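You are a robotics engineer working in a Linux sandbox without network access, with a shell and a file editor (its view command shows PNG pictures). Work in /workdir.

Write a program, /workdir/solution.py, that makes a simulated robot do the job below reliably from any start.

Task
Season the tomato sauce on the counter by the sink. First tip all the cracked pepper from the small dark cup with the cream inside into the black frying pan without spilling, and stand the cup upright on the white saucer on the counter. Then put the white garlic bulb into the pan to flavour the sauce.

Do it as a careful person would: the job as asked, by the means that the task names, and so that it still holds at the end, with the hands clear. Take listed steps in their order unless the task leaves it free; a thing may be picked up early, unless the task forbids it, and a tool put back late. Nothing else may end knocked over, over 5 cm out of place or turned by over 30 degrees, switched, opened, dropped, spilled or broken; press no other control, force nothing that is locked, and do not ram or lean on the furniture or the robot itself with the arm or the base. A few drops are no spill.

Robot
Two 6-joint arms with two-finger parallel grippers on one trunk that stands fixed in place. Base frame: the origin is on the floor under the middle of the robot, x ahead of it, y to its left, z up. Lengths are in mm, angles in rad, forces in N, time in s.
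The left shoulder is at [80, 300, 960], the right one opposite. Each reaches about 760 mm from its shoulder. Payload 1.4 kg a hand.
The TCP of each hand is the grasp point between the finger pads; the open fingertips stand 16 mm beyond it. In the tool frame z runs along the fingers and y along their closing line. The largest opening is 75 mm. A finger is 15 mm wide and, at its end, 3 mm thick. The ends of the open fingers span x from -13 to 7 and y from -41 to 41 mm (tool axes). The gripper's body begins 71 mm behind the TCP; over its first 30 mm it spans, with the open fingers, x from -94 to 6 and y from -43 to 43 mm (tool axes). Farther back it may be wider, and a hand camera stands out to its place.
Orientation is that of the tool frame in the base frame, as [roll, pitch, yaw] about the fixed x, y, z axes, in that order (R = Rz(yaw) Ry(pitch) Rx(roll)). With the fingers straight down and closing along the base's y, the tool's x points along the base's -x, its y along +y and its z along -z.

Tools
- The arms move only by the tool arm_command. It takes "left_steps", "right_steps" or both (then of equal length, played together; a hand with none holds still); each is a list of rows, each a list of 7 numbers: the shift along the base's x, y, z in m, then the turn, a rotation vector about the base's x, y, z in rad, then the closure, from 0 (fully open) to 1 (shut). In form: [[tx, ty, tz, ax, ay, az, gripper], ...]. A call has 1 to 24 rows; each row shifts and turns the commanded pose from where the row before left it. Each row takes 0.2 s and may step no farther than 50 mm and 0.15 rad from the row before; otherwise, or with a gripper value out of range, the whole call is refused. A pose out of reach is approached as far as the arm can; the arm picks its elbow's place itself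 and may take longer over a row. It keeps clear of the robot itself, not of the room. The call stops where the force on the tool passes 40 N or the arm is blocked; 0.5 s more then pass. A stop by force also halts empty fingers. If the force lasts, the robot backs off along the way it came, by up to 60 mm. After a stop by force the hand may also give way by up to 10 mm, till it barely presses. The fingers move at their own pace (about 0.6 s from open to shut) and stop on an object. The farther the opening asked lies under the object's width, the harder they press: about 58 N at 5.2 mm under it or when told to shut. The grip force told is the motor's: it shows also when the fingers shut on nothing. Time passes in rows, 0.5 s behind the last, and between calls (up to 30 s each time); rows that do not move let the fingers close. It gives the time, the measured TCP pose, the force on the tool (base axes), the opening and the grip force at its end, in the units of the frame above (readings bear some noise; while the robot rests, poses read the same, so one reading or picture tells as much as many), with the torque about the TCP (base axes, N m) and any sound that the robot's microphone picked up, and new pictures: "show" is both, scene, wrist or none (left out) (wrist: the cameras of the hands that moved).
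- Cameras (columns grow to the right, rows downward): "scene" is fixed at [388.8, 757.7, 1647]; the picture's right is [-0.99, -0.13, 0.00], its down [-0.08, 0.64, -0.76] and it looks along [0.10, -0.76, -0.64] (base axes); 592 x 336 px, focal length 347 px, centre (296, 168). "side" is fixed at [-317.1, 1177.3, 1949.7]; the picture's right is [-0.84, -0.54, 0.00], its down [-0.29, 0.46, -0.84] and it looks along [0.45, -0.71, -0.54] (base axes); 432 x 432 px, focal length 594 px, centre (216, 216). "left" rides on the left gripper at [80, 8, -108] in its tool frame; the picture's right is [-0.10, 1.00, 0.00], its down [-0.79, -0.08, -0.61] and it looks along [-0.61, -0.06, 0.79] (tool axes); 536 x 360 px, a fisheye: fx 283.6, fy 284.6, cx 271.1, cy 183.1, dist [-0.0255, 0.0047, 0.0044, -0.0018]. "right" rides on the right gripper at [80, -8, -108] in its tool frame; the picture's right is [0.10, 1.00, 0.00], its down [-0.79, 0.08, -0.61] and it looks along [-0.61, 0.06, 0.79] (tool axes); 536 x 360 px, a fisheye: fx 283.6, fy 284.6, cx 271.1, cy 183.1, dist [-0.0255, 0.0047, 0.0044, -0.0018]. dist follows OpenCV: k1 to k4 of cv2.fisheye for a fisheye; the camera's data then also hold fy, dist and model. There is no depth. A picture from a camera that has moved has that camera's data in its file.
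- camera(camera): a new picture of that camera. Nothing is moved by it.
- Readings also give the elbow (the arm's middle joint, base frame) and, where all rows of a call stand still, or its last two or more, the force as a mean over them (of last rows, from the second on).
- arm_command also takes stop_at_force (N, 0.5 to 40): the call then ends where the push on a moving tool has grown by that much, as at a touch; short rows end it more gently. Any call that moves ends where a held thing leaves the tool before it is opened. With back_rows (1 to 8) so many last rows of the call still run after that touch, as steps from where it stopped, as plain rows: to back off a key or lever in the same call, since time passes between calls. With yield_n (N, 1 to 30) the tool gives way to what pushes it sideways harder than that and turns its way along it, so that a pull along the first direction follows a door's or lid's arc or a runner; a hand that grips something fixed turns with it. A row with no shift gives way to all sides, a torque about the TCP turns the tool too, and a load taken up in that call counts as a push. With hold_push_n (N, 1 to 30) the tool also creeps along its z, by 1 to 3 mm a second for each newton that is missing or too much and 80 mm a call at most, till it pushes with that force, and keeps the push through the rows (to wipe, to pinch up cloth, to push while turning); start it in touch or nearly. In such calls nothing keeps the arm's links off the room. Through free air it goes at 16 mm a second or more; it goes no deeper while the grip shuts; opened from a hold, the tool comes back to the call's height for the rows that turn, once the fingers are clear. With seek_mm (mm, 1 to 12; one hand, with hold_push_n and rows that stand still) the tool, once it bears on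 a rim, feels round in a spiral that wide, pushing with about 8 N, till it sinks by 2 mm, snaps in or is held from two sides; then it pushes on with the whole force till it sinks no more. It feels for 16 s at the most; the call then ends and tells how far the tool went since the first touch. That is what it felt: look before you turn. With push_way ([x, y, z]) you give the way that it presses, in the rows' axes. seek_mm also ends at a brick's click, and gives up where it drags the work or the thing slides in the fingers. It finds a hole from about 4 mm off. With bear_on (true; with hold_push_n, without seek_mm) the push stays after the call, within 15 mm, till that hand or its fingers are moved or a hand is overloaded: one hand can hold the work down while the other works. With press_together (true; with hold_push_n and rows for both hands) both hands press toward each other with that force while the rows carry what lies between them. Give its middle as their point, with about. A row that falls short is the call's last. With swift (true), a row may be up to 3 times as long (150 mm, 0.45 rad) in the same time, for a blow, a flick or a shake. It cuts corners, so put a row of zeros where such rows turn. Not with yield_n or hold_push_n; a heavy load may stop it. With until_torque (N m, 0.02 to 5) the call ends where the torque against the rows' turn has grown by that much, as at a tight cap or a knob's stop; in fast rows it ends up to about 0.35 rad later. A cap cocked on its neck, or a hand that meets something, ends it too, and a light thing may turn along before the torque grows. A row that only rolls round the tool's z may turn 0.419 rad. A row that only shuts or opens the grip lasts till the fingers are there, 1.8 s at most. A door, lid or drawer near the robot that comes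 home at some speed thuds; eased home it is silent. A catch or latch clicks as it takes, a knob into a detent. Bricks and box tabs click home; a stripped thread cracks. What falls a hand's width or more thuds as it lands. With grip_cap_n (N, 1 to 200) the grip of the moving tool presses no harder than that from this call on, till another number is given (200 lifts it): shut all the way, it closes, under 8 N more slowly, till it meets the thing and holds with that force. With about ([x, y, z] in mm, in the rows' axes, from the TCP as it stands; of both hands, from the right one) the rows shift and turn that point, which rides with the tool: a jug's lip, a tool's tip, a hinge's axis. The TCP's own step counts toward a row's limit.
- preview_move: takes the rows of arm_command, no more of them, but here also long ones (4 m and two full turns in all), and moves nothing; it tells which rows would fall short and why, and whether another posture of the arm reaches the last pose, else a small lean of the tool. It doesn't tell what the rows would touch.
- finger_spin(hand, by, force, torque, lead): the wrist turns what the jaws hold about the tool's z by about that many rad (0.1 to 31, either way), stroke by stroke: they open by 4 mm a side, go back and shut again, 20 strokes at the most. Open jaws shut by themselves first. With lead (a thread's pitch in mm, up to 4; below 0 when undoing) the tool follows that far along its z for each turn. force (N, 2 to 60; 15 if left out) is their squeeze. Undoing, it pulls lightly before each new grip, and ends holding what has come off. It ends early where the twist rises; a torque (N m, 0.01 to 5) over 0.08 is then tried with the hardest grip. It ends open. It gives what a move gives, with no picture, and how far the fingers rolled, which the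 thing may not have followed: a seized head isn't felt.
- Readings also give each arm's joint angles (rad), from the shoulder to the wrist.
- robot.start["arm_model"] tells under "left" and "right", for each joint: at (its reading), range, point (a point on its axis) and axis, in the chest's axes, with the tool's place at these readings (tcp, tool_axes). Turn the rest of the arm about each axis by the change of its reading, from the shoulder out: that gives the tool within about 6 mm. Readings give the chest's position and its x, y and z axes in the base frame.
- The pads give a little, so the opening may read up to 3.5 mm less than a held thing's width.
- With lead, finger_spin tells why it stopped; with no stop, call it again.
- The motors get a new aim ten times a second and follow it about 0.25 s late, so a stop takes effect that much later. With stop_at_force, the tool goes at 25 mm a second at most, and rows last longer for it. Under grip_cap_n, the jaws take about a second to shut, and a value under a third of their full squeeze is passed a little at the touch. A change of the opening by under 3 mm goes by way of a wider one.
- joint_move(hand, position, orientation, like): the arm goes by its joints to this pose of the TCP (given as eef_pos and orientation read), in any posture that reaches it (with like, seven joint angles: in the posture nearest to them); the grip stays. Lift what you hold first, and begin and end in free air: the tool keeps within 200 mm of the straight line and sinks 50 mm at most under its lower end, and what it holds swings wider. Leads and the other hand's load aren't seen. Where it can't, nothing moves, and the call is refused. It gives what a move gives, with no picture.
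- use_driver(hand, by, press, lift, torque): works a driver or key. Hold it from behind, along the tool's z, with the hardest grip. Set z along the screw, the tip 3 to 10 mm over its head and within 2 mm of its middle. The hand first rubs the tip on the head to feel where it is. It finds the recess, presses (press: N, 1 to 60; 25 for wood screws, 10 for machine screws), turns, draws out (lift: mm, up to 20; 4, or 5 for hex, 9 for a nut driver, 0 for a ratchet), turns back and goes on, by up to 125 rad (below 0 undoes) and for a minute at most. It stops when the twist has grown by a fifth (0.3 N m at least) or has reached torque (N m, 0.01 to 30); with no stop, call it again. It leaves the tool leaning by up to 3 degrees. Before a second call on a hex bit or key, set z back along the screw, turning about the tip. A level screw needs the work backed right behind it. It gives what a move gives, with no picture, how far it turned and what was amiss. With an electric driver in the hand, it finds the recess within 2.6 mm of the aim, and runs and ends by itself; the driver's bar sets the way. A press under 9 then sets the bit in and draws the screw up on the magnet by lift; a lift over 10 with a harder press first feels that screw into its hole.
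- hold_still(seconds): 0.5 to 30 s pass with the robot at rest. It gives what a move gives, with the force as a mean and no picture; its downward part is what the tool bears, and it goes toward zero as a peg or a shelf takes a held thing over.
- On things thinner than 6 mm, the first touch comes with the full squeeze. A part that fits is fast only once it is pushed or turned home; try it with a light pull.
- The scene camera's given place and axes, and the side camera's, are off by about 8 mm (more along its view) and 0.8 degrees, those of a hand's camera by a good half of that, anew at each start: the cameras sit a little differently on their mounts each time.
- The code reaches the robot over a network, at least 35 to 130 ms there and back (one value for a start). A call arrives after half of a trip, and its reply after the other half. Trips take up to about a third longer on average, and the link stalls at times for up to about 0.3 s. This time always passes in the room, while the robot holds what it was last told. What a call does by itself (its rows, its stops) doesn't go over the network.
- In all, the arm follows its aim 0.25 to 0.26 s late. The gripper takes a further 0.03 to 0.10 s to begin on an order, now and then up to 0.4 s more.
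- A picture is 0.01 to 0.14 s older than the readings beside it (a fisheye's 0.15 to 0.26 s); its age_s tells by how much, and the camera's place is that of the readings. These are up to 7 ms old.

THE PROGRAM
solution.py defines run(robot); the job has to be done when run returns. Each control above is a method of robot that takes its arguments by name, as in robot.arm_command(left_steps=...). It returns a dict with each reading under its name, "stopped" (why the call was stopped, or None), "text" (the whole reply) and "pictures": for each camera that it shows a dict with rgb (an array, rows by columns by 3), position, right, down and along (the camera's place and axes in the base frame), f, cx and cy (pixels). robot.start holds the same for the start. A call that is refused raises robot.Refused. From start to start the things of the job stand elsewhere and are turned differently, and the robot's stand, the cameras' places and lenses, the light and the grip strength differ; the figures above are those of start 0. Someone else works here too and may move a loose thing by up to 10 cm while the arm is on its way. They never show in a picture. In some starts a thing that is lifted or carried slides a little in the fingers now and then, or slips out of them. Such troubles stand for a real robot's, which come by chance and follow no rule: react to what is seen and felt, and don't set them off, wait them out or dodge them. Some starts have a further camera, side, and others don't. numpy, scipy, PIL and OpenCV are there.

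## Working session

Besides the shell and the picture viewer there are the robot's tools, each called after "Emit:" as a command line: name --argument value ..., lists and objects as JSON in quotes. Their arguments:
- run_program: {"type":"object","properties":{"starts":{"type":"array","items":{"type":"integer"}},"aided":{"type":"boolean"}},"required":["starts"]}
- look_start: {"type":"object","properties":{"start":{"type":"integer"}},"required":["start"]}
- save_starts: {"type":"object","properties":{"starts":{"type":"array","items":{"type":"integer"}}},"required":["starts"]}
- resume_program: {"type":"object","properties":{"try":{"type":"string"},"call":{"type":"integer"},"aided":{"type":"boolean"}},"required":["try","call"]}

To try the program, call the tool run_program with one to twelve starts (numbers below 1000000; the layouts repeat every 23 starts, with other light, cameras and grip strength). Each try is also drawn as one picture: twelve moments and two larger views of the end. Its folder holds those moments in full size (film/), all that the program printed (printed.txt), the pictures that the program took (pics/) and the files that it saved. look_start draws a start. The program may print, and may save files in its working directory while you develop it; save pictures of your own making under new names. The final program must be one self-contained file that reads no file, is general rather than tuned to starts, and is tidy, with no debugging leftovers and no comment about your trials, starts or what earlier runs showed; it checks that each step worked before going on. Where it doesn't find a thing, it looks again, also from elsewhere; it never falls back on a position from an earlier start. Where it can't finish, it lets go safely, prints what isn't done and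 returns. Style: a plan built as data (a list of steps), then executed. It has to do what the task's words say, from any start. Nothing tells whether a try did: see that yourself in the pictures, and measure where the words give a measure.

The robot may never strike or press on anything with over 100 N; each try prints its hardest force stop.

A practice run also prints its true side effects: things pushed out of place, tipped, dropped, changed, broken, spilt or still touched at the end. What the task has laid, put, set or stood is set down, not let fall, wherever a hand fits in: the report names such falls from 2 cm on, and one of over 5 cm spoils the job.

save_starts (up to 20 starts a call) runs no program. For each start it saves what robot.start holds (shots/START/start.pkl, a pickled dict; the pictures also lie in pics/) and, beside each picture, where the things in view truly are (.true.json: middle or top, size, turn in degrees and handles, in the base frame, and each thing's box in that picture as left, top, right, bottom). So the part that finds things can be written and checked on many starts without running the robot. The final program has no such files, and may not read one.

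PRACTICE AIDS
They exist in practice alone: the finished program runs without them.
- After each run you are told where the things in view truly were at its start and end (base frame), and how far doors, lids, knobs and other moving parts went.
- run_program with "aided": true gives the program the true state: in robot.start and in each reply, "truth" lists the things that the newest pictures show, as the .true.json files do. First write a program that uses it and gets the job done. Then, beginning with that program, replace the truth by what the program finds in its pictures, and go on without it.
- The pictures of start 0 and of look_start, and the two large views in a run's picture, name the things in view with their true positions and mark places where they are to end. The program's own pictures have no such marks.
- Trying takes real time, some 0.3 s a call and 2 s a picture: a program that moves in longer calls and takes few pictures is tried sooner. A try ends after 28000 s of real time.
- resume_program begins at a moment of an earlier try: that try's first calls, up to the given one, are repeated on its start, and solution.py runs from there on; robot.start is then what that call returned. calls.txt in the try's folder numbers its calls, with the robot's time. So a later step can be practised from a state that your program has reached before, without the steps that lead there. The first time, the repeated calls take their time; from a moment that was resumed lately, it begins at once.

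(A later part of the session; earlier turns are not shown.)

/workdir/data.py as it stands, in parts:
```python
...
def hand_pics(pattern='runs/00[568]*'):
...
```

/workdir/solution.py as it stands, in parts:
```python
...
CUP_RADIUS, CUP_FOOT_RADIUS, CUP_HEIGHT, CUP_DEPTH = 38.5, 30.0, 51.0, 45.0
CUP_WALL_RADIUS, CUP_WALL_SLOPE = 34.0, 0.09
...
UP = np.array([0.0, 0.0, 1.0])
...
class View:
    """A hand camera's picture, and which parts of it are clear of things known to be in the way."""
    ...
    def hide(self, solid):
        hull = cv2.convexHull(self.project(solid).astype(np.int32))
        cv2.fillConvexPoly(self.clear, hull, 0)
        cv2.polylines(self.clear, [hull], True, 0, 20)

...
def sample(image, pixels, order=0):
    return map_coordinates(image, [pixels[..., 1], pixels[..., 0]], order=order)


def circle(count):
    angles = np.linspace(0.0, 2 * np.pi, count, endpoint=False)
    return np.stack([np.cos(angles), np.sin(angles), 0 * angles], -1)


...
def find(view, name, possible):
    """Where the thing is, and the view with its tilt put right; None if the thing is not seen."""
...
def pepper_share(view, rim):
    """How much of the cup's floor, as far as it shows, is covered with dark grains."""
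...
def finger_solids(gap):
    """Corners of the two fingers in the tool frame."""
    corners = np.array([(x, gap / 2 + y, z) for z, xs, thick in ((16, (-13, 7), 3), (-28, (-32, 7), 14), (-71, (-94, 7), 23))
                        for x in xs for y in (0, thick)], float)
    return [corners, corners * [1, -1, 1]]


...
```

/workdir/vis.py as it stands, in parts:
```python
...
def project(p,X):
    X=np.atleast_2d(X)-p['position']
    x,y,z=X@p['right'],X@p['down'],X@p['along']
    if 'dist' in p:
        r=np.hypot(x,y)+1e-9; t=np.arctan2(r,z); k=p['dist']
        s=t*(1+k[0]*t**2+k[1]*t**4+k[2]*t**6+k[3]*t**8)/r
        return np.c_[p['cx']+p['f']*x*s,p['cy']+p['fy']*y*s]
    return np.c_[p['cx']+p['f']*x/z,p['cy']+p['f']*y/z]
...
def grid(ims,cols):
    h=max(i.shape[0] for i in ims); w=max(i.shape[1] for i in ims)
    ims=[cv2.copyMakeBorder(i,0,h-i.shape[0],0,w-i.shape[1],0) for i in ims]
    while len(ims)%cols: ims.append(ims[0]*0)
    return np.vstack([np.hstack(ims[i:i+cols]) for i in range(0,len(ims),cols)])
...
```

```bash
cd /workdir && cat src/c_see.py
```

```text
# ---------------------------------------------------------------- seeing

# A tint is the least red value and the ranges of green and blue as shares of red.
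WHITE = (110, (0.86, 1.12), (0.62, 1.15))
CREAM = (60, (0.64, 0.91), (0.35, 0.72))
IVORY = (75, (0.72, 1.02), (0.53, 1.0))
TOMATO = (60, (0.0, 0.85), (0.0, 0.55))
GREEN = (35, (1.14, 3.0), (0.6, 1.15))
WOOD = (65, (0.48, 0.7), (0.1, 0.37))

WORK_AREA = (240.0, 900.0), (-520.0, 520.0)


class View:
    """A hand camera's picture, and which parts of it are clear of things known to be in the way."""

    def __init__(self, picture, tcp):
        self.picture, self.tcp = picture, tcp
        self.eye = np.array(picture["position"], float)
        self.frame = np.array([picture["right"], picture["down"], picture["along"]], float)
        self.rgb = cv2.GaussianBlur(np.asarray(picture["rgb"], np.float32), (0, 0), 0.8)
        self.clear = np.ones(self.rgb.shape[:2], np.uint8)

    def tilted(self, tilt):
        """The same picture, had the hand leant by these angles about x and y beyond its reading."""
        other, lean = copy(self), turn([*tilt, 0.0]).T
        other.eye, other.frame = self.tcp + (self.eye - self.tcp) @ lean, self.frame @ lean
        return other

    def hide(self, solid):
        hull = cv2.convexHull(self.project(solid).astype(np.int32))
        cv2.fillConvexPoly(self.clear, hull, 0)
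        cv2.polylines(self.clear, [hull], True, 0, 20)

    def project(self, points):
        lens = self.picture
        x, y, z = np.moveaxis((points - self.eye) @ self.frame.T, -1, 0)
        aside = np.hypot(x, y) + 1e-9
        angle = np.arctan2(aside, z)
        scale = angle * np.polyval([*lens["dist"][::-1], 1.0], angle ** 2) / aside
        return np.stack([lens["cx"] + lens["f"] * x * scale, lens["cy"] + lens["fy"] * y * scale], -1)

    def shaded(self, mixes):
        return [self.rgb @ np.array(mix, np.float32) for mix in mixes]

    def tinted(self, tint):
        least, greens, blues = tint
        red, green, blue = np.moveaxis(self.rgb, -1, 0)
        return ((red > least) & (green >= greens[0] * red) & (green <= greens[1] * red)
                & (blue >= blues[0] * red) & (blue <= blues[1] * red)).astype(np.uint8)


def sample(image, pixels, order=0):
    return map_coordinates(image, [pixels[..., 1], pixels[..., 0]], order=order)


def circle(count):
    angles = np.linspace(0.0, 2 * np.pi, count, endpoint=False)
    return np.stack([np.cos(angles), np.sin(angles), 0 * angles], -1)


def cup_outline(centre, eye, ring):
    """The rounded lip: its lower edge on the near side, its top on the far side."""
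    return centre + CUP_RADIUS * ring + 1.3 * (ring * unit(centre - eye)).sum(-1, keepdims=True) * UP


def saucer_outline(centre, eye, ring):
    return centre + SAUCER_RADIUS * ring


def sauce_outline(centre, eye, ring):
    """The edge of the sauce, and the pan's rim where that hides it."""
    rim = centre + (PAN_HEIGHT - SAUCE_LEVEL) * UP
    sight = centre + SAUCE_RADIUS * ring - eye
    spoke = eye + sight * (rim - eye)[..., 2:] / sight[..., 2:] - rim
    return rim + spoke * np.minimum(1.0, (PAN_RADIUS - 3.0) / np.linalg.norm(spoke, axis=-1, keepdims=True))


def garlic_outline(centre, eye, ring):
    """The silhouette of a flattened ball."""
    sight = unit(centre - eye)
    across = unit(np.cross(sight, UP) + 1e-9)
    tall = np.sqrt(GARLIC_WAIST ** 2 + (GARLIC_RADIUS ** 2 - GARLIC_WAIST ** 2) * sight[..., 2:] ** 2)
    return centre + GARLIC_RADIUS * ring[:, :1] * across + tall * ring[:, 1:2] * np.cross(across, sight)


# Going outward across at least `share` of the outline, one of the `shades` (mixes of red, green and blue) drops by 1.
Looks = namedtuple("Looks", "outline radius height farthest tint shades share")
LOOKS = {
    "cup": Looks(cup_outline, CUP_RADIUS, CUP_HEIGHT, 700.0, CREAM, [(0.033, 0, 0), (0.12, -0.13, 0)], 0.55),
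    "saucer": Looks(saucer_outline, SAUCER_RADIUS, SAUCER_HEIGHT, 580.0, WHITE, [(0.017, 0, 0.017)], 0.45),
    "pan": Looks(sauce_outline, SAUCE_RADIUS, SAUCE_LEVEL, 680.0, TOMATO, [(0.033, 0, 0)], 0.45),
    "garlic": Looks(garlic_outline, GARLIC_RADIUS, GARLIC_WAIST, 620.0, IVORY, [(0, 0, 0.055)], 0.5),
}
HEIGHT_DOUBT, TILT_DOUBT = 10.0, 0.04


def candidates(view, looks, count=6):
    """Guesses (centre and tilt) at which the outline has the right tint inside it and a drop in shade across it."""
    tinted, shades = view.tinted(looks.tint), view.shaded(looks.shades)
    xs, ys = np.meshgrid(*(np.arange(*span, looks.radius / 9.0) for span in WORK_AREA))
    grid = np.stack([xs, ys, np.full_like(xs, COUNTER + looks.height)], -1).reshape(-1, 1, 3)
    grid = grid[np.linalg.norm(grid - view.eye, axis=-1)[:, 0] < looks.farthest]
    guesses, scores, middles = [], [], []
    for nod, rise in product(np.linspace(-0.12, 0.12, 5), (-12.0, 2.0, 16.0, 30.0)):
        tilt = nod * unit(view.frame[0, :2])
        leant, centres = view.tilted(tilt), grid + rise * UP
        centres = centres[sample(tinted, leant.project(centres + 0.6 * looks.radius * circle(3))).any(1)]
        edge = leant.project(looks.outline(centres, leant.eye, circle(20)))
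        inner, outer = (edge + share * (edge - edge.mean(1, keepdims=True)) for share in (-0.14, 0.16))
        shown = sample(view.clear, inner) & sample(view.clear, outer)
        fitting = shown & sample(tinted, inner) & (drop(shades, inner, outer) > 1.3)
        guesses.append(np.c_[centres[:, 0], np.tile(tilt, (len(centres), 1))])
        scores.append(fitting.sum(1) / (shown.sum(1) + 4.0))
        middles.append(np.c_[edge.mean(1), np.ptp(edge, axis=1).max(1) / 2])
    guesses, scores, middles = map(np.concatenate, (guesses, scores, middles))
    for _ in range(count):
        if not (scores > 0.4).any():
            return
        middle = middles[scores.argmax()]
        near = np.linalg.norm(middles - middle, axis=1) < 0.7 * middle[2]
        yield guesses[near & (scores > scores.max() - 0.03)].mean(0)
        scores[near] = 0.0


def drop(shades, inner, outer):
    return np.max([sample(shade, inner, 1) - sample(shade, outer, 1) for shade in shades], axis=0)


def find_edges(view, shades, pixels, span):
    """Along each normal of a closed curve: the normal, where the shade drops most, by how much, and if that shows."""
    along = unit(np.roll(pixels, -1, 0) - np.roll(pixels, 1, 0))
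    normals = along[:, ::-1] * [1.0, -1.0]
    normals *= np.sign((normals * (pixels - pixels.mean(0))).sum())
    outward = normals[:, None]
    line = pixels[:, None] + np.arange(-span, span + 0.1, 0.25)[:, None] * outward
    drops = drop(shades, line - 1.5 * outward, line + 1.5 * outward) * sample(view.clear, line + 2.5 * outward)
    shown = (sample(view.clear, pixels + 3.0 * normals) & sample(view.clear, pixels - 3.0 * normals)) > 0
    return normals, line[np.arange(len(line)), drops.argmax(1)], drops.max(1), shown


def fit_outline(view, looks, guess):
    """Change centre and tilt until the outline lies on edges; also gives the share of the outline that does."""
    def drawn(at):
        leant = view.tilted(at[3:])
        return leant.project(looks.outline(at[:3], leant.eye, ring))

    def misses(at):
        return ((drawn(at) - edges) * normals).sum(1) / slack

    def doubts(at):
        return np.r_[(at[2] - COUNTER - looks.height) / HEIGHT_DOUBT, at[3:] / TILT_DOUBT]

    def misfit(at):
        return np.r_[sharp * np.arctan(misses(at)), doubts(at)]

    ring, shades = circle(60), view.shaded(looks.shades)
    size = np.ptp(drawn(guess), axis=0).min() / 2
    slack = 0.8 + 0.015 * size
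    for span in (2.0 + 0.22 * size, 2.0 + 0.1 * size, 2.0 + 0.05 * size):
        normals, edges, drops, shown = find_edges(view, shades, drawn(guess), span)
        sharp = shown & (drops > 1.0)
        guess = least_squares(misfit, guess, x_scale=[1, 1, 1, 0.01, 0.01], max_nfev=20).x
    pixels = drawn(guess)
    inside = sample(view.tinted(looks.tint), pixels - 0.25 * (pixels - pixels.mean(0))) > 0
    share = (sharp & inside & (np.abs(misses(guess)) < 1.5)).sum() / (shown.sum() + 8.0)
    credible = np.abs(doubts(guess)).max() < 5.0 and np.linalg.norm(guess[:3] - view.eye) < looks.farthest
    return guess, share if credible else 0.0


def find(view, name, possible):
    """Where the thing is, and the view with its tilt put right; None if the thing is not seen."""
    looks = LOOKS[name]
    best, best_share = None, looks.share
    for start in candidates(view, looks):
        guess, share = fit_outline(view, looks, start)
        if share > best_share and possible(guess[:3]):
            best, best_share = (guess[:3], view.tilted(guess[3:])), share
    return best


def find_sponge(view, rim):
    """The middle of the sponge's green top; None if it does not lie near the cup."""
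    xs, ys = np.meshgrid(*2 * [np.arange(-260.0, 260.0, 4.0)])
    cells = rim + np.stack([xs, ys, np.full_like(xs, SPONGE_HEIGHT - CUP_HEIGHT)], -1)
    green = cv2.erode(sample(view.tinted(GREEN), view.project(cells)), np.ones((3, 3), np.uint8))
    patch = cells[green > 0]
    if len(patch) < 25 or np.ptp(patch, axis=0).max() > 3.0 * SPONGE_RADIUS:
        return None
    return (patch.min(0) + patch.max(0)) / 2


def find_wall(view, bulb):
    """The foot of the wooden wall to the right of the garlic; None if there is none near."""
    line = bulb + np.arange(0.0, 260.0, 4.0)[:, None] * [0.0, -1.0, 0.0] - GARLIC_WAIST * UP
    wooden = np.convolve(sample(view.tinted(WOOD), view.project(line)), np.ones(10), "valid") >= 9
    return line[wooden.argmax()] if wooden.any() else None


NEIGHBOURS = {"cup": ("sponge", find_sponge), "garlic": ("wall", find_wall)}


def pepper_share(view, rim):
    """How much of the cup's floor, as far as it shows, is covered with dark grains."""
    floor = rim - CUP_DEPTH * UP + (np.arange(3.0, 22.0, 1.5)[:, None, None] * circle(90)).reshape(-1, 3)
    through = view.eye + (floor - view.eye) * (rim[2] - view.eye[2]) / (floor[0, 2] - view.eye[2])
    pixels = view.project(floor[np.linalg.norm(through - rim, axis=1) < CUP_WALL_RADIUS - 2.0])
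    lining = np.median(sample(view.rgb[..., 0], view.project(rim + (CUP_WALL_RADIUS - 3.0) * circle(60))))
    return float((sample(view.rgb[..., 0], pixels) < 0.45 * lining)[sample(view.clear, pixels) > 0].sum() / (len(pixels) + 1))


# The middle of the cup's rim and the direction of its axis, in the frame of the tool that pinches it.
Hold = namedtuple("Hold", "rim axis")


def find_hold(view, tcp, axes, guess):
    """How the cup sits in the fingers, from the line between its dark wall and cream lip; None if it is not there."""
    def changed(by):
        return Hold(guess.rim + by[..., :3], turn(by[..., 3:]) @ guess.axis)

    def merit(changes):
        hold = changed(changes)
        rim, axis = (tcp + hold.rim @ axes.T)[:, None], (hold.axis @ axes.T)[:, None]
        aside = unit(np.cross(axis, view.eye - rim))
        ring = np.cos(angles) * np.cross(aside, axis) + np.sin(angles) * aside
        lip, wall = (view.project(rim + CUP_RADIUS * ring - depth * axis) for depth in (1.7, 3.3))
        beside = view.project(rim + (CUP_RADIUS + 3.0) * ring[:, -1:] + np.linspace(-4, 2, 4)[:, None] * axis)
        step = np.clip(sample(shade, lip, 1) - sample(shade, wall, 1), 0.0, 1.5)
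        return (step * (0.5 + 0.5 * sample(cream, lip, 1))).mean(1) - 0.3 * sample(cream, beside, 1).max(1)

    shade = np.log(view.rgb[..., 0] + 10.0)
    cream = cv2.GaussianBlur(view.tinted(CREAM).astype(np.float32), (0, 0), 1.0)
    angles = np.linspace(-0.7, 1.35, 24)[:, None]
    spread = np.array([10.0, 3.0, 10.0, 0.1, 0.2, 0.1])
    noise = np.random.default_rng(0).normal(size=(6000, 6))
    changes = noise * spread
    for _ in range(6):
        best = changes[np.argsort(0.01 * ((changes / spread) ** 2).sum(1) - merit(changes))[:40]]
        changes = best.mean(0) + 1.3 * noise[:1000] @ np.linalg.cholesky(np.cov(best.T) + 1e-9 * np.eye(6)).T
    return changed(best[0]) if merit(best[:1])[0] > 0.45 else None


def cup_solid(hold):
    """Points on the pinched cup in the tool frame."""
    ring = circle(16) @ turn_onto(UP, hold.axis).T
    return np.r_[hold.rim + CUP_RADIUS * ring, hold.rim - CUP_HEIGHT * hold.axis + CUP_FOOT_RADIUS * ring]


def finger_solids(gap):
    """Corners of the two fingers in the tool frame."""
    corners = np.array([(x, gap / 2 + y, z) for z, xs, thick in ((16, (-13, 7), 3), (-28, (-32, 7), 14), (-71, (-94, 7), 23))
                        for x in xs for y in (0, thick)], float)
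    return [corners, corners * [1, -1, 1]]
```

```bash
cd /workdir && cat src/d_clear.py
```

```text
# ---------------------------------------------------------------- choosing poses

def hand_spheres(gap):
    """The fingers, gripper body, wrist and hand camera as spheres (x, y, z, radius) in the tool frame."""
    half = gap / 2
    finger = [(3, half, 12, 4), (-9, half, 12, 4), (1, half + 3, -8, 6), (-14, half + 3, -8, 6),
              (-1, half + 7, -28, 8), (-24, half + 7, -28, 8), (-4, half + 12, -55, 11),
              (-40, half + 12, -55, 11), (-84, half + 12, -62, 11), (-84, 33, -90, 11), (-4, 33, -90, 11)]
    body = [(-44, 0, -130, 35), (-44, 0, -180, 38), (-105, 0, -170, 38), (-44, 0, -240, 45),
            (20, 0, -128, 9), (45, 0, -124, 9), (66, 0, -120, 9), (87, 0, -117, 22)]
    return np.array(finger + [(x, -y, z, r) for x, y, z, r in finger] + body, float)


def off_disc(points, centre, radius, height):
    """Distance of points from an upright cylinder that stands on the counter."""
    out = np.hypot(*(points - centre)[:, :2].T) - radius
    over = points[:, 2] - COUNTER - height
    return np.hypot(np.maximum(out, 0), np.maximum(over, 0)) + np.minimum(np.maximum(out, over), 0)


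def off_pan(points, centre, inside):
    """Distance of points from the pan; for a hand that works inside it, from its sloping wall."""
    if not inside:
        return off_disc(points, centre, PAN_RADIUS, PAN_HEIGHT)
    out = np.hypot(*(points - centre)[:, :2].T)
    slope = unit(np.array([PAN_RADIUS - SAUCE_RADIUS, PAN_HEIGHT - PAN_FLOOR]))
    inward = (SAUCE_RADIUS - out) * slope[1] + (points[:, 2] - COUNTER - PAN_FLOOR) * slope[0]
    return np.maximum(off_disc(points, centre, PAN_RADIUS, PAN_HEIGHT), inward)


def clearance(tcp, axes, gap, places):
    """How far the hand stays from the things around it, and its camera from the counter."""
    spheres = hand_spheres(gap)
    points, radii = tcp + spheres[:, :3] @ axes.T, spheres[:, 3]
    distances = {
        "pan": lambda place: off_pan(points, place, apart(tcp, place) < SAUCE_RADIUS),
        "saucer": lambda place: off_disc(points, place, SAUCER_RADIUS, SAUCER_HEIGHT),
        "sponge": lambda place: off_disc(points, place, SPONGE_RADIUS, SPONGE_HEIGHT),
        "cup": lambda place: off_disc(points, place, CUP_RADIUS, place[2] - COUNTER),
        "wall": lambda place: points[:, 1] - place[1] - 4.0,
    }
    gaps = [(distances[name](place) - radii).min() for name, place in places.items() if name in distances]
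    return min(gaps + [points[-1, 2] - radii[-1] - COUNTER])


# A pose to work in, the pose above it from which to look first, and how little it is liked.
Reach = namedtuple("Reach", "tcp axes hover hover_axes cost")


def best_reach(arm, options, gap, places):
    """The option that the arm can take with the most room, less its own cost."""
    def merit(pair):
        room, option = pair
        return min(room, 20.0) + 3.0 * min(room, 6.0) - option.cost

    rooms = [(clearance(option.tcp, option.axes, gap, places), option) for option in options]
    for room, option in sorted(rooms, key=merit, reverse=True):
        if room > -12.0 and arm.reaches(option.tcp, option.axes) and arm.reaches(option.hover, option.hover_axes):
            return option
    raise Setback(f"the {arm.hand} hand cannot reach there")


def cup_pinches(arm, rim):
    """Pinches on the left side of the cup's wall, the pads lying along its slope."""
    for swing in np.arange(-0.75, 0.76, 0.15):
        heading = arm.heading_to(rim) + swing
        tcp = rim + CUP_WALL_RADIUS * ahead(heading + np.pi / 2) + 4.0 * ahead(heading) - PINCH_DEPTH * UP
        hover = tcp + 75.0 * UP - 35.0 * ahead(heading)
        for lean in np.arange(0.62, 1.2, 0.04):
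            cost = 8.0 * abs(swing) + 20.0 * abs(lean - 0.78)
            axes = tool_axes(heading, lean, -CUP_WALL_SLOPE)
            yield Reach(tcp, axes, hover, axes, cost)


def upright_axes(hold, heading):
    """The tool axes that keep the pinched cup upright while the fingers face `heading`."""
    axes = tool_axes(0.0, 0.78)
    axes = turn_onto(axes @ hold.axis, UP) @ axes
    return turn((heading - np.arctan2(-axes[0, 1], axes[1, 1])) * UP) @ axes


def cup_stands(hold, arm, saucer):
    """Ways to stand the cup in the saucer's well, a little short because the hand creeps on at the touch."""
    outward = arm.heading_to(saucer)
    rim = saucer + (SAUCER_WELL - SAUCER_HEIGHT + CUP_HEIGHT) * UP - 5.0 * ahead(outward)
    for swing in np.arange(-0.6, 0.61, 0.15):
        for tilt in np.arange(-0.3, 0.31, 0.1):
            axes = turn(tilt * ahead(outward + np.pi / 2)) @ upright_axes(hold, outward + swing)
            tcp = rim - axes @ hold.rim
            yield Reach(tcp, axes, tcp + 50.0 * UP - 25.0 * ahead(outward), axes, 8.0 * abs(swing) + 100.0 * abs(tilt))


def garlic_grasps(wall, arm, bulb):
    """Grasps round the bulb's waist; beside the pan or the wall, only a turned or banked hand has room."""
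    outward = arm.heading_to(bulb)
    hover = bulb + 75.0 * UP - 25.0 * ahead(outward)
    if wall is not None:
        hover[1] = max(hover[1], wall[1] + 95.0)
    for swing, lean, bank in product(np.arange(-1.8, 1.21, 0.15), np.arange(0.1, 0.95, 0.07), np.arange(-2, 3) * 0.12):
        axes = tool_axes(outward + swing, lean, bank)
        tcp = bulb + UP + axes @ [2.0, 0.0, -30.0 * abs(bank)]
        hover_axes = tool_axes(outward + np.clip(swing, -0.15, 0.3), max(lean, 0.45))
        yield Reach(tcp, axes, hover, hover_axes, 7.0 * abs(swing) + 15.0 * abs(lean - 0.42) + 35.0 * abs(bank))


def garlic_rests(arm, pan):
    """Ways to set the bulb down in the sauce, on this side of the pepper in its middle."""
    outward = arm.heading_to(pan)
    picked_lean = np.arccos(-arm.axes[2, 2])
    for short in (0.0, 15.0, 30.0, 45.0, 60.0, 75.0):
        tcp = at_height(pan, SAUCE_LEVEL + GARLIC_WAIST) - short * ahead(outward)
        hover = tcp + 85.0 * UP - 25.0 * ahead(outward)
        for lean in np.arange(0.1, 0.95, 0.05):
            axes = tool_axes(outward, lean)
            yield Reach(tcp, axes, hover, axes, 0.2 * abs(short - 45.0) + 10.0 * abs(lean - picked_lean))


def pouring_path(arm, hold, pan):
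    """Poses that tip the cup away from the pinch, from upright to past level, its lip over the pan's middle."""
    spheres = hand_spheres(arm.gap)
    away = np.array([0.0, -1.0, 0.0])

    def posture(free):
        joints = arm.zero.copy()
        joints[arm.free] = free
        return arm.forward(joints)

    def misfit(free, tilt, before, stiffness):
        floor = COUNTER + PAN_HEIGHT + np.interp(tilt, [0.4, HOLDING_TILT], [CARRY_CLEARANCE, POUR_CLEARANCE])
        tcp, axes, pivots, _ = posture(free)
        rim, axis = tcp + axes @ hold.rim, axes @ hold.axis
        downhill = unit(axis[2] * axis - UP + 0.02 * axes @ away)
        lip = rim + CUP_RADIUS * downhill
        heel = rim - CUP_HEIGHT * axis + CUP_FOOT_RADIUS * downhill
        lows = np.r_[tcp[2] + spheres[:, :3] @ axes[2] - spheres[:, 3], pivots[4:, 2] - 40.0, lip[2], heel[2]]
        return np.r_[600.0 * (np.arccos(np.clip(axis[2], -1, 1)) - tilt),
                     (0.1 + 0.6 * min(1.0, tilt / 0.9) ** 2) * (lip + 15.0 * away - pan)[:2],
                     0.25 * (lip[2] - floor),
                     3.0 * np.minimum(lows - floor, 0.0),
                     25.0 * (axes.T @ downhill - away),
                     stiffness * (free - before)]

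    bounds = arm.low[arm.free], arm.high[arm.free]
    free = np.array([-arm.heading_to(pan) - 0.1, 0.8, 1.7, -1.2, 0.9, -1.8])
    path = []
    for tilt in POUR_TILTS[::-1]:
        free = least_squares(misfit, free, bounds=bounds, args=(tilt, free, 40.0 if path else 3.0), max_nfev=40).x
        path.append(posture(free)[:2])
    return path[::-1]
```

```bash
cd /workdir && cat src/e_job.py src/z_dev.py build.sh
```

```text
# ---------------------------------------------------------------- the job

SAG = 12.0 * UP

# Poses from which a hand's camera overlooks the counter: TCP, heading and lean.
LOOKOUTS = {
    "left": [((340, 250, 1090), -0.2, 0.45), ((470, 180, 1090), -0.2, 0.65),
             ((300, 300, 1060), 0.15, 0.2), ((460, 320, 1080), 0.15, 0.6), ((350, 110, 1080), -0.5, 0.25)],
    "right": [((330, -220, 1090), 0.15, 0.55), ((440, -150, 1100), 0.25, 0.6),
              ((300, -210, 1060), 0.0, 0.2), ((440, -200, 1090), -0.15, 0.45)],
}

PEPPER_IN = "the pepper is in the pan"
CUP_STOOD = "the cup stands on the saucer"
GARLIC_IN = "the garlic is in the pan"
GOALS = PEPPER_IN, CUP_STOOD, GARLIC_IN
CUP_HELD, GARLIC_HELD = "the cup is held", "the garlic is held"
SAUCER_FOUND, PAN_FOUND = "the saucer is found", "the pan is found"


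class Job:
    """What is known of the room, what is done, and the steps that the plan is made of."""

    def __init__(self, robot):
        self.robot = robot
        self.arms = {hand: Arm(robot, hand) for hand in ("left", "right")}
        self.left, self.right = self.arms["left"], self.arms["right"]
        self.places = {}
        self.picked_at = {}
        self.hold = None
        self.done = set()

    def facts(self):
        held = {f"the {arm.load} is held" for arm in self.arms.values() if arm.load}
        return self.done | held | {f"the {name} is found" for name in self.places}

    def view(self, arm):
        """A new picture from the hand's camera; it also shows whether the cup has slid in the fingers."""
        view = View(self.robot.camera(camera=arm.hand)["pictures"][arm.hand])
        solids = finger_solids(arm.gap)
        if arm.load == "cup":
            self.hold = find_hold(view, arm.tcp, arm.axes, self.hold) or self.hold
            solids.append(cup_solid(self.hold))
        for solid in solids:
            view.hide(arm.tcp + solid @ arm.axes.T)
        if arm.load == "garlic":
            view.hide(garlic_outline(arm.tcp, view.eye, circle(16)))
        return view

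    def possible(self, name, place):
        """A thing stays near where it was last seen, and the garlic is not a part of the crockery."""
        if name in self.places and apart(place, self.places[name]) > 160.0:
            return False
        crockery = [other for other in ("cup", "saucer") if other in self.places]
        return name != "garlic" or all(apart(place, self.places[other]) > LOOKS[other].radius for other in crockery)

    def note(self, view, name):
        """Remember where the thing and its neighbour are in this view; tells whether the thing was seen."""
        place = find(view, name, partial(self.possible, name))
        if place is None:
            return False
        self.places[name] = place
        if name == "cup":
            view.hide(cup_solid(Hold(place, UP)))
        if name in NEIGHBOURS and NEIGHBOURS[name][0] not in self.places:
            neighbour, finder = NEIGHBOURS[name]
            beside = finder(view, place)
            if beside is not None:
                self.places[neighbour] = beside
        return True

    def expect(self, view, *names):
        for name in names:
            if not self.note(view, name):
                del self.places[name]
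                raise Setback(f"the {name} is not seen where it was expected")

    def to_lookout(self, arm, index=0):
        tcp, heading, lean = LOOKOUTS[arm.hand][index]
        if np.linalg.norm(arm.aim - tcp) > 5.0:
            arm.rise_to(COUNTER + (150.0 if arm.load else 120.0), pace=35.0)
            arm.go(np.array(tcp, float), tool_axes(heading, lean), rest=2)

    def locate(self, hand, *names):
        """Find things afresh: from this hand's lookouts, then from those of the other hand if it is empty."""
        missing = list(names)
        for name in names:
            self.places.pop(name, None)
        helpers = [arm for arm in self.arms.values() if arm.hand != hand and not arm.load]
        for arm in [self.arms[hand], *helpers]:
            for index in range(len(LOOKOUTS[arm.hand])):
                self.to_lookout(arm, index)
                view = self.view(arm)
                missing = [name for name in missing if not self.note(view, name)]
                if not missing:
                    break
            self.to_lookout(arm)
            if not missing:
                return
        raise Setback(f"the {' and the '.join(missing)} cannot be found")

    def hover(self, arm, name, options, gap):
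        """Hover by the thing until it is seen where it was expected; gives the way down to it."""
        for _ in range(4):
            expected = self.places[name]
            around = {other: place for other, place in self.places.items() if other != (arm.load or name)}
            reach = best_reach(arm, options(arm, expected), gap, around)
            arm.travel(reach.hover, reach.axes)
            self.expect(self.view(arm), name)
            moved = self.places[name] - expected
            if apart(self.places[name], expected) < 25.0:
                return reach._replace(tcp=reach.tcp + moved, hover=reach.hover + moved)
        raise Setback(f"the {name} is not seen twice in one place")

    def take(self, arm, name, options, gap, widths):
        """Close the fingers on the thing and make sure by their opening that they have it."""
        arm.set_gap(gap)
        reach = self.picked_at[name] = self.hover(arm, name, options, gap)
        above = reach.tcp + 45.0 * UP + 0.3 * (reach.hover - reach.tcp) * [1, 1, 0]
        arm.follow([(above, reach.axes), (reach.tcp, reach.axes)], pace=15.0)
        arm.settle(reach.tcp)
        arm.grip(0.0)
        if not widths[0] < arm.gap < widths[1]:
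            raise Setback(f"the fingers missed the {name}")
        arm.load = name

    def lift(self, arm, hanging):
        """Raise a load that hangs so far below the TCP until it clears the pan's rim."""
        height = PAN_HEIGHT + CARRY_CLEARANCE + hanging
        back = -30.0 * ahead(arm.heading_to(arm.tcp))
        stops = arm.aim + 35.0 * UP + 0.2 * back, at_height(arm.aim + back, height) + SAG
        arm.follow([(stop, arm.aim_axes) for stop in stops], pace=18.0, rest=1)
        arm.rise_to(COUNTER + height)

    def set_down(self, arm, reach):
        """Lower the load until it rests, let go of it and come up."""
        arm.lower(reach.tcp, reach.axes)
        name, place = arm.load, arm.tcp
        self.places[name] = place + arm.axes @ self.hold.rim if name == "cup" else place
        arm.grip(arm.gap + 25.0)
        arm.go(arm.tcp + 65.0 * UP - 10.0 * ahead(arm.heading_to(place)), reach.axes, pace=18.0)

    def pick_cup(self):
        arm = self.left
        self.take(arm, "cup", cup_pinches, PINCH_GAP, (2.0, 22.0))
        self.hold = Hold(arm.axes.T @ (self.places["cup"] - arm.tcp), arm.axes.T @ UP)
        self.view(arm)
        depth = self.hold.rim @ self.hold.axis
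        if depth < 3.0:
            arm.load = None
            raise Setback("the fingers have only the cup's lip")
        self.lift(arm, CUP_HEIGHT - depth)

    def pour(self):
        arm, pan = self.left, self.places["pan"]
        path = [(tcp + SAG, axes) for tcp, axes in pouring_path(arm, self.hold, pan)]
        brink = int(np.searchsorted(POUR_TILTS, HOLDING_TILT))
        arm.go(*path[0], pace=28.0, turn_pace=0.1)
        arm.follow(path[1:brink], pace=25.0, rest=1)
        if not self.note(self.view(self.right), "pan") or apart(self.places["pan"], pan) > 35.0:
            arm.follow(path[brink - 2::-1], pace=25.0)
            raise Setback("the pan is not seen under the cup")
        arm.follow(path[brink:], pace=20.0, turn_pace=0.035, rest=4)
        reached = np.arccos((arm.axes @ self.hold.axis)[2])
        if reached > EMPTYING_TILT:
            self.done.add(PEPPER_IN)
        arm.follow(path[-2::-1])
        if PEPPER_IN not in self.done:
            raise Setback("the cup did not tip far enough")

    def stand_cup(self):
        arm, saucer = self.left, self.places["saucer"]
        heading = arm.heading_to(saucer)
        beside = at_height(saucer, 170.0) - 70.0 * ahead(heading) - 40.0 * ahead(heading + np.pi / 2)
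        arm.go(beside, upright_axes(self.hold, heading), rest=2)
        self.expect(self.view(arm), "saucer")
        self.set_down(arm, self.hover(arm, "saucer", partial(cup_stands, self.hold), PINCH_GAP))

    def check_cup(self):
        """Look into the cup from above: it has to be empty and upright near the saucer's middle."""
        arm, saucer = self.left, self.places["saucer"]
        heading = arm.heading_to(saucer)
        arm.set_gap(FULL_GAP)
        arm.go(at_height(saucer, 145.0) + 5.0 * ahead(heading), tool_axes(heading, 0.12), rest=2)
        view = self.view(arm)
        self.expect(view, "cup", "saucer")
        if pepper_share(view, self.places["cup"]) > 0.1:
            self.done.discard(PEPPER_IN)
            raise Setback("some pepper is left in the cup")
        if apart(self.places["cup"], self.places["saucer"]) > 25.0:
            raise Setback("the cup stands off the saucer's middle")
        self.done.add(CUP_STOOD)

    def pick_garlic(self):
        self.take(self.right, "garlic", garlic_grasps, FULL_GAP, (35.0, 68.0))
        self.lift(self.right, GARLIC_WAIST)

    def add_garlic(self):
        self.set_down(self.right, self.hover(self.right, "pan", garlic_rests, FULL_GAP))

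    def check_garlic(self):
        self.locate("right", "pan", "garlic")
        if apart(self.places["garlic"], self.places["pan"]) > SAUCE_RADIUS:
            raise Setback("the garlic does not lie in the sauce")
        self.done.add(GARLIC_IN)

    def clear(self, hand):
        self.to_lookout(self.arms[hand])

    def regroup(self):
        """After a setback: free any empty fingers and come straight up."""
        for arm in self.arms.values():
            with suppress(Setback):
                if not arm.load and arm.closure == 1.0:
                    arm.grip(arm.gap + 25.0)
                arm.rise_to(COUNTER + 130.0)
            if not arm.load:
                arm.set_gap(FULL_GAP)

    def put_back(self, hand):
        """Set whatever the hand still holds down where it was picked up."""
        arm = self.arms[hand]
        if arm.load:
            reach = self.picked_at[arm.load]
            arm.travel(reach.hover, reach.axes)
            self.set_down(arm, reach)


# ---------------------------------------------------------------- the plan

# A step is skipped while any fact in `unless` holds, so after a setback the plan can be run again from its top.
Step = namedtuple("Step", "name action arguments unless")

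PLAN = [
    Step("find the cup and the saucer", Job.locate, ("left", "cup", "saucer"), {CUP_HELD, CUP_STOOD}),
    Step("find the pan", Job.locate, ("right", "pan"), {CUP_HELD, CUP_STOOD}),
    Step("pick up the cup", Job.pick_cup, (), {CUP_HELD, CUP_STOOD}),
    Step("find the pan again", Job.locate, ("right", "pan"), {PEPPER_IN}),
    Step("tip the pepper into the pan", Job.pour, (), {PEPPER_IN}),
    Step("find the saucer again", Job.locate, ("left", "saucer"), {SAUCER_FOUND, CUP_STOOD}),
    Step("stand the cup on the saucer", Job.stand_cup, (), {CUP_STOOD}),
    Step("check the cup", Job.check_cup, (), {CUP_STOOD}),
    Step("take the left hand clear", Job.clear, ("left",), set()),
    Step("find the pan and the garlic", Job.locate, ("right", "pan", "garlic"), {GARLIC_HELD, GARLIC_IN}),
    Step("pick up the garlic", Job.pick_garlic, (), {GARLIC_HELD, GARLIC_IN}),
    Step("find the pan again", Job.locate, ("right", "pan"), {PAN_FOUND, GARLIC_IN}),
    Step("put the garlic into the pan", Job.add_garlic, (), {GARLIC_IN}),
    Step("check the garlic", Job.check_garlic, (), {GARLIC_IN}),
    Step("take the right hand clear", Job.clear, ("right",), set()),
]

WAY_OUT = [
    Step("put the cup back", Job.put_back, ("left",), set()),
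    Step("take the left hand clear", Job.clear, ("left",), set()),
    Step("put the garlic back", Job.put_back, ("right",), set()),
    Step("take the right hand clear", Job.clear, ("right",), set()),
]

ATTEMPTS = 8


def execute(job, steps):
    """Take the steps in order; tells whether all of them worked."""
    for step in steps:
        if step.unless & job.facts():
            continue
        try:
            step.action(job, *step.arguments)
        except (Setback, job.robot.Refused) as trouble:
            print(f"Could not {step.name}: {trouble}.")
            job.regroup()
            return False
    return True


def run(robot):
    job = Job(robot)
    if not any(execute(job, PLAN) for _ in range(ATTEMPTS)):
        for step in WAY_OUT:
            execute(job, [step])
    for goal in GOALS:
        print(f"{'Done' if goal in job.done else 'NOT done'}: {goal}.")


import pickle
class Spy:
    def __init__(s,robot):
        s.r=robot; s.start=robot.start; s.Refused=robot.Refused; s.log=[robot.start]; s.step=''
    def arm_command(s,**k):
        r=s.r.arm_command(**k); s.log.append(dict(r,args=k,step=s.step)); return r
    def camera(s,**k):
        r=s.r.camera(**k); s.log.append(dict(r,args=k,step=s.step,seen={})); return r
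def _named(step):
    def act(job,*a):
        job.robot.step=step.action.__name__
        if OVERHEAD and job.robot.step=='pick_cup' and job.places['cup'][0]<600 and not job.picked_at:
            job.robot.step='overhead'; c=job.places['cup']; h=job.left.heading_to(c)
            job.left.go(at_height(c,131.0)+15*ahead(h),tool_axes(h,0.15),rest=2); job.view(job.left); job.robot.step='pick_cup'
        step.action(job,*a)
    return step._replace(action=act)
PLAN=[_named(s) for s in PLAN]
_run=run
def run(robot):
    spy=Spy(robot); G=globals()
    def logged(name,f):
        def g(*a):
            r=f(*a); last=next(l for l in spy.log[::-1] if 'seen' in l)
            last['seen'][a[1] if name=='find' else name]=tuple(r) if name=='find_hold' and r is not None else r; return r
        return g
    old={n:G[n] for n in('find','find_hold','find_sponge','find_wall','pepper_share')}
    for n,f in old.items(): G[n]=logged(n,f)
    NEIGHBOURS.update(cup=('sponge',find_sponge),garlic=('wall',find_wall))
    try: _run(spy)
    finally: G.update(old); pickle.dump(spy.log,open('log.pkl','wb'))
cat src/a_head.py src/b_arm.py src/c_see.py src/d_clear.py src/e_job.py > solution.py
if [ -n "$1" ]; then cat src/z_dev.py >> solution.py; echo "OVERHEAD=$1" >> solution.py; fi
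```

```bash
cd /workdir && cat fake.py data.py pick.py show.py
```

```text
# kinematic stand-in, to catch coding errors before a real try
import pickle,json,glob,sys,time,numpy as np
import solution as S
from data import places
class Fake:
    class Refused(Exception): pass
    def __init__(s,n,trouble=0):
        s.start=pickle.load(open(f'shots/{n}/start.pkl','rb')); s.rng=np.random.default_rng(n); s.trouble=trouble
        s.P=places({t['name']:t for f in glob.glob(f'shots/{n}/pics/*.true.json') for t in json.load(open(f))['things']})
        s.P.setdefault('sponge',np.array([750,280,902.]))
        s.now=dict(s.start); s.arms={h:S.Arm(s,h) for h in('left','right')}; s.rows=s.pics=s.calls=0; s.held={}
    def camera(s,camera): s.pics+=1; return s.now
    def arm_command(s,**k):
        (key,rows),=k.items(); h=key[:-6]; a=s.arms[h]; s.now=dict(s.now,stopped=None); s.calls+=1; n='cup' if h=='left' else 'garlic'; w=7 if h=='left' else 55
        assert 1<=len(rows)<=24
        for r in rows:
            assert np.linalg.norm(r[:3])<=.05 and np.linalg.norm(r[3:6])<=.15 and 0<=r[6]<=1
            a.aim=a.aim+np.array(r[:3])*1000; a.aim_axes=S.turn(r[3:6])@a.aim_axes; s.rows+=1
            q,_,_=a.nearest(a.aim,a.aim_axes,a.joints)
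            if np.abs(q-a.joints).max()>0.3: print('jump',h,(q-a.joints).round(2))
            a.joints=q
        p=a.aim.copy()
        if r[6]==1 and h not in s.held and np.linalg.norm(s.P[n]-p)<60 and s.now[h+'_finger_gap']>w: s.held[h]=a.aim_axes.T@(s.P[n]-p)
        elif h in s.held:
            c=p+a.aim_axes@s.held[h]; p[2]+=max(0,(934 if h=='left' else 900)-c[2]); s.P[n]=p+a.aim_axes@s.held[h]
            if r[6]<1: del s.held[h]
            elif s.rng.random()<s.trouble/4: del s.held[h]; s.now['stopped']='the held thing left the tool'; s.P[n][2]=921 if h=='left' else 891
        s.now.update({h+'_eef_pos':p,h+'_orientation':S.Rotation.from_matrix(a.aim_axes).as_euler('xyz'),h+'_joint angles':a.joints,h+'_finger_gap':max(75*(1-r[6]),w*(h in s.held))})
        return s.now
br=S.best_reach
def spy(arm,options,gap,places,**k):
    o=br(arm,options,gap,places,**k); z=o.axes[:,2]
    if not f.trouble: print(' |%d,%d'%tuple(o.tcp[:2]),'s%.0f l%.0f c%.0f $%.0f'%(np.degrees(np.arctan2(-o.axes[0,1],o.axes[1,1])-arm.heading_to(o.tcp)),np.degrees(np.arccos(-z[2])),S.clearance(o.tcp,o.axes,gap,places),o.cost),end='')
    return o
S.best_reach=spy
S.find=lambda v,n,ok: f.P[n].astype(float) if f.rng.random()>=f.trouble else None
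S.find_hold=lambda *a:None; S.pepper_share=lambda *a:0
S.find_sponge=lambda *a:f.P['sponge']; S.find_wall=lambda *a:f.P['sponge']-[0,690,0]
S.NEIGHBOURS.update(cup=('sponge',S.find_sponge),garlic=('wall',S.find_wall))
S.print=lambda t: None if t.startswith('Done') else print('\n   ',t,end='')
for n in eval(sys.argv[1]):
    f=Fake(n,*map(float,sys.argv[2:])); t=time.time(); print(n,'w%d'%(f.P['sponge'][1]-690),end=''); S.run(f); print('',f.rows,f.calls,f.pics,round(time.time()-t,1))
import pickle,glob,json,numpy as np
from scipy.spatial.transform import Rotation as Rot
def places(T):
    P={}
    if 'pepper cup' in T: P['cup']=np.array(T['pepper cup']['centre'])+[0,0,25.5]
    if 'saucer' in T: P['saucer']=np.array(T['saucer']['centre'])+[0,0,12]
    if 'garlic bulb' in T: P['garlic']=np.array(T['garlic bulb']['centre'])-[0,0,5]
    if 'frying pan' in T:
        y=np.radians(T['frying pan']['yaw']); c=T['frying pan']['centre']; P['pan']=np.array([c[0]-122*np.cos(y),c[1]-122*np.sin(y),884])
    if 'sponge' in T: P['sponge']=np.array(T['sponge']['centre'])+[0,0,16]
    return P
def hand_pics(pattern='runs/00[568]*'):
    for r in sorted(glob.glob(pattern)):
        log=pickle.load(open(r+'/log.pkl','rb')); T={}; last=log[0]; n={}
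        for i,l in enumerate(log):
            T.update({t['name']:t for t in l.get('truth',[])})
            if 'left_eef_pos' in l or 'right_eef_pos' in l: last=dict(last,**l)
            for c,p in l.get('pictures',{}).items():
                if c in('left','right') and i:
                    k=l.get('step','x')+c[0]; n[k]=n.get(k,-1)+1
                    yield dict(id=f'{r[5:]}:{i}',seen=l.get('seen'),step=l.get('step'),cam=c,kind=k+str(n[k]),pic=p,T=dict(T),P=places(T),gap=last[c+'_finger_gap'],tcp=np.array(last[c+'_eef_pos']),axes=Rot.from_euler('xyz',last[c+'_orientation']).as_matrix())
def fixed_pics():
    for s in range(40):
        st=pickle.load(open(f'shots/{s}/start.pkl','rb'))
        T={t['name']:t for f in glob.glob(f'shots/{s}/pics/*.true.json') for t in json.load(open(f))['things']}
        for c in('scene','side'):
            if c in st['pictures']: yield dict(id=f'{s}:{c}',cam=c,kind=c,pic=st['pictures'][c],T=T,P=places(T),gap=None)
import sys,pickle,cv2,numpy as np
from vis import grid
# pick.py scale cols run:idx[:x0,y0,x1,y1] ...
sc=float(sys.argv[1]); cols=int(sys.argv[2]); L={}; ims=[]
for a in sys.argv[3:]:
    f=a.split(':'); 
    if f[0] not in L: L[f[0]]=pickle.load(open(f'runs/{f[0]}/log.pkl','rb'))
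    for i in f[1].split(','):
      for c,p in L[f[0]][int(i)]['pictures'].items():
        im=p['rgb'][...,::-1]
        if len(f)>2: x0,y0,x1,y1=eval(f[2]); im=im[y0:y1,x0:x1]
        im=cv2.resize(im,None,fx=sc,fy=sc,interpolation=cv2.INTER_CUBIC); cv2.putText(im,f'{f[0]} {i} {c}',(5,16),0,0.5,(0,255,255),1); ims.append(im)
cv2.imwrite('v/a.png',grid(ims,cols))
import pickle,sys,numpy as np
from scipy.spatial.transform import Rotation as Rot
np.set_printoptions(precision=1,suppress=True,linewidth=200)
log=pickle.load(open(sys.argv[1]+'/log.pkl','rb')); lo,hi=eval(sys.argv[2]); base=set(log[0])|{'args','step','taken'}
for i,r in enumerate(log):
    if not lo<=i<=hi or i==0: continue
    k=list(r['args'])[0]; T={t['name']:t for t in r.get('truth',[])}
    if k=='camera': print(i,r['step'],'camera',r['args'][k]); continue
    h=k[:-6]; rows=np.array(r['args'][k]); t=T.get('pepper cup' if h=='left' else 'garlic bulb',{})
    ex={k:r[k] for k in r if k not in base and 'allow' not in k and 'mean' not in k}
    print(i,r['step'],h[0],len(rows),rows[:,:3].sum(0)*1000,r[h+'_eef_pos'],'F',r[h+'_ft_force'],'gap',r[h+'_finger_gap'],np.array(t.get('centre',[]),int),t.get('tilt'),ex or '')
```

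```bash
cd /workdir && sh build.sh && cat > t9.py <<'E'
import numpy as np, cv2, sys
import solution as S
from data import hand_pics
from vis import grid
ims=[]
for d in hand_pics('runs/'+sys.argv[1]):
    if d['step'] not in('overhead','check_cup'): continue
    v=S.View(d['pic'],d['tcp'])
    for s in S.finger_solids(d['gap']): v.hide(d['tcp']+s@d['axes'].T)
    r=S.find(v,'cup',lambda p:True)
    if r is None: print(d['id'],d['step'],'none'); continue
    c,w=r
    print(d['id'],d['step'],c.round(),round(S.pepper_share(w,c),2))
    px=w.project(c).astype(int); im=np.pad(d['pic']['rgb'][...,::-1],((80,80),(80,80),(0,0)))[px[1]+10:px[1]+150,px[0]+10:px[0]+150]
    im=cv2.resize(im,None,fx=1.6,fy=1.6,interpolation=cv2.INTER_CUBIC); cv2.putText(im,d['id'][9:],(3,14),0,0.45,(0,255,255),1); ims.append(im)
cv2.imwrite('v/a.png',grid(ims,6))
E
python t9.py '009*'
```

```text
009_start11:48 check_cup [519. 341. 942.] 0.0
009_start12:8 overhead [686.  83. 931.] 0.0
009_start12:25 overhead [687.  80. 924.] 0.0
009_start12:83 check_cup [453. 224. 930.] 0.07
009_start13:39 check_cup [463. 339. 932.] 0.0
009_start14:8 overhead [590. 298. 921.] 1.0
009_start14:40 check_cup [413. 270. 936.] 0.18
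009_start15:8 overhead [582. 234. 954.] 1.0
009_start15:38 check_cup [416. 215. 933.] 0.34
009_start16:39 check_cup none
009_start17:41 check_cup [480. 215. 935.] 0.02
009_start18:37 check_cup [444. 194. 943.] 0.14
009_start19:36 check_cup [458. 148. 934.] 0.18
009_start20:8 overhead [573. 170. 936.] 1.0
009_start20:48 check_cup [456. 347. 944.] 0.0
009_start21:38 check_cup [495. 322. 928.] 0.0
009_start22:35 check_cup [464. 240. 941.] 0.01
```

View /workdir/v/a.png

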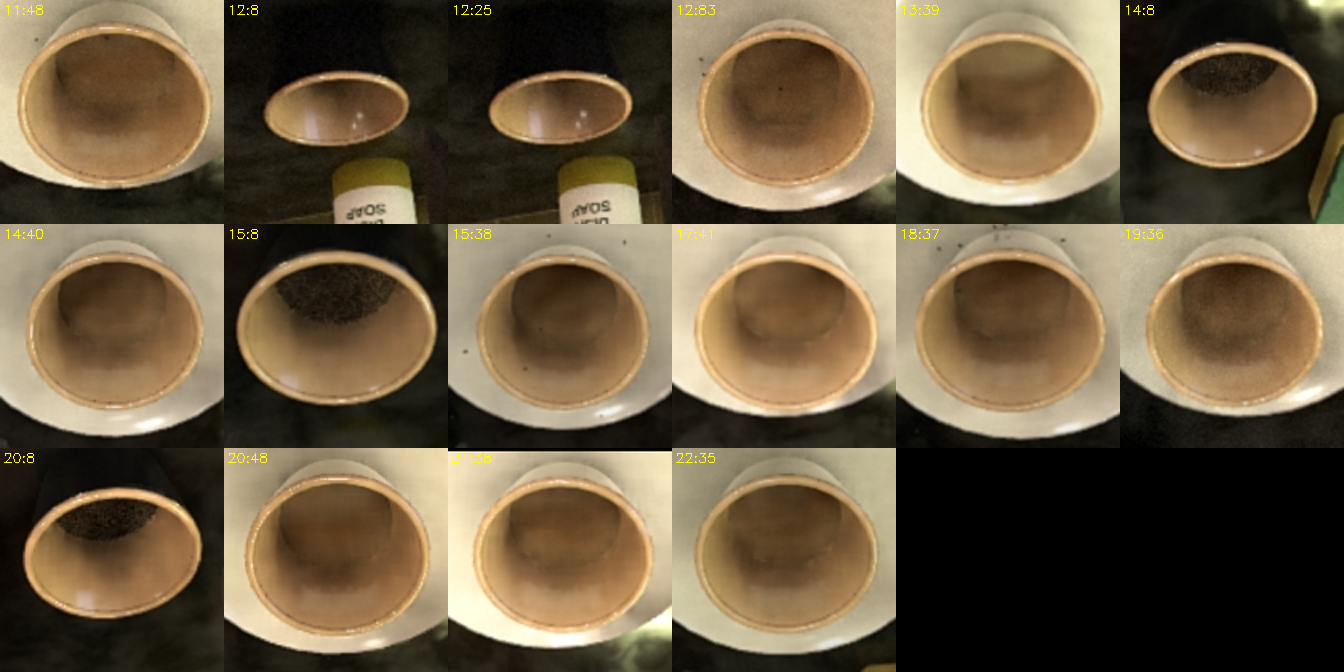

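```bash
cd /workdir && cat > t9.py <<'E'
import numpy as np, cv2, sys
import solution as S
from solution import *
from data import hand_pics
np.set_printoptions(precision=2,suppress=True,linewidth=200)
for d in hand_pics('runs/'+sys.argv[1]):
    if d['step'] not in('overhead','check_cup'): continue
    v=S.View(d['pic'],d['tcp'])
    for s in S.finger_solids(d['gap']): v.hide(d['tcp']+s@d['axes'].T)
    r=S.find(v,'cup',lambda p:True)
    if r is None: print(d['id'],d['step'],'none'); continue
    rim,view=r
    floor = rim - CUP_DEPTH * UP + (np.arange(3.0, 22.0, 1.5)[:, None, None] * circle(90)).reshape(-1, 3)
    through = view.eye + (floor - view.eye) * (rim[2] - view.eye[2]) / (floor[0, 2] - view.eye[2])
    pixels = view.project(floor[np.linalg.norm(through - rim, axis=1) < CUP_WALL_RADIUS - 3.0])
    if not len(pixels): continue
    red=view.rgb[...,0]
    lining = np.median(sample(red, view.project(rim + (CUP_WALL_RADIUS - 3.0) * circle(60))))
    lip = np.median(sample(red, view.project(rim + (CUP_RADIUS - 1.5) * circle(60))))
    f=sample(red,pixels)
    closed=cv2.morphologyEx(red,cv2.MORPH_CLOSE,np.ones((7,7),np.uint8))
    g=sample((closed-red)/closed,pixels)
    print(d['id'],d['step'],len(pixels),'lin',np.percentile(f/lining,[5,25,50,75,95]),'lip',np.percentile(f/lip,[5,25,50,75,95]),'grain',np.percentile(g,[50,75,90]), 'lean',round(np.arccos(-d['axes'][2,2]),2))
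E
python t9.py '009*'
```

```text
009_start11:48 check_cup 1024 lin [0.58 0.61 0.63 0.64 0.67] lip [0.43 0.45 0.47 0.48 0.5 ] grain [0.01 0.02 0.03] lean 0.35
009_start12:83 check_cup 1123 lin [0.44 0.5  0.53 0.57 0.62] lip [0.35 0.39 0.42 0.45 0.49] grain [0.01 0.02 0.04] lean 0.21
009_start13:39 check_cup 1049 lin [0.59 0.62 0.68 0.76 0.8 ] lip [0.44 0.47 0.51 0.57 0.6 ] grain [0.   0.01 0.02] lean 0.2
009_start14:8 overhead 396 lin [0.23 0.27 0.3  0.33 0.36] lip [0.16 0.19 0.21 0.23 0.25] grain [0.08 0.13 0.18] lean 0.37
009_start14:40 check_cup 1116 lin [0.4  0.49 0.58 0.63 0.72] lip [0.31 0.38 0.44 0.48 0.55] grain [0.   0.   0.01] lean 0.13
009_start15:8 overhead 612 lin [0.17 0.2  0.22 0.25 0.3 ] lip [0.13 0.16 0.18 0.19 0.24] grain [0.07 0.13 0.18] lean 0.49
009_start15:38 check_cup 1124 lin [0.36 0.43 0.51 0.54 0.62] lip [0.28 0.33 0.39 0.42 0.48] grain [0.   0.01 0.03] lean 0.14
009_start16:39 check_cup none
009_start17:41 check_cup 1073 lin [0.49 0.55 0.59 0.63 0.67] lip [0.39 0.44 0.48 0.51 0.54] grain [0.   0.01 0.01] lean 0.25
009_start18:37 check_cup 1050 lin [0.41 0.49 0.56 0.59 0.64] lip [0.33 0.39 0.44 0.47 0.5 ] grain [0.   0.01 0.02] lean 0.19
009_start19:36 check_cup 1076 lin [0.38 0.47 0.53 0.59 0.64] lip [0.3  0.37 0.42 0.47 0.51] grain [0.   0.02 0.03] lean 0.25
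009_start20:8 overhead 292 lin [0.16 0.19 0.21 0.23 0.27] lip [0.12 0.14 0.16 0.18 0.21] grain [0.08 0.15 0.21] lean 0.35
009_start20:48 check_cup 1078 lin [0.56 0.58 0.6  0.63 0.66] lip [0.42 0.44 0.45 0.47 0.5 ] grain [0.   0.01 0.02] lean 0.19
009_start21:38 check_cup 1076 lin [0.51 0.53 0.56 0.62 0.68] lip [0.39 0.41 0.43 0.48 0.52] grain [0.   0.01 0.02] lean 0.27
009_start22:35 check_cup 1057 lin [0.49 0.54 0.56 0.6  0.62] lip [0.39 0.43 0.45 0.47 0.5 ] grain [0.   0.01 0.03] lean 0.21
```

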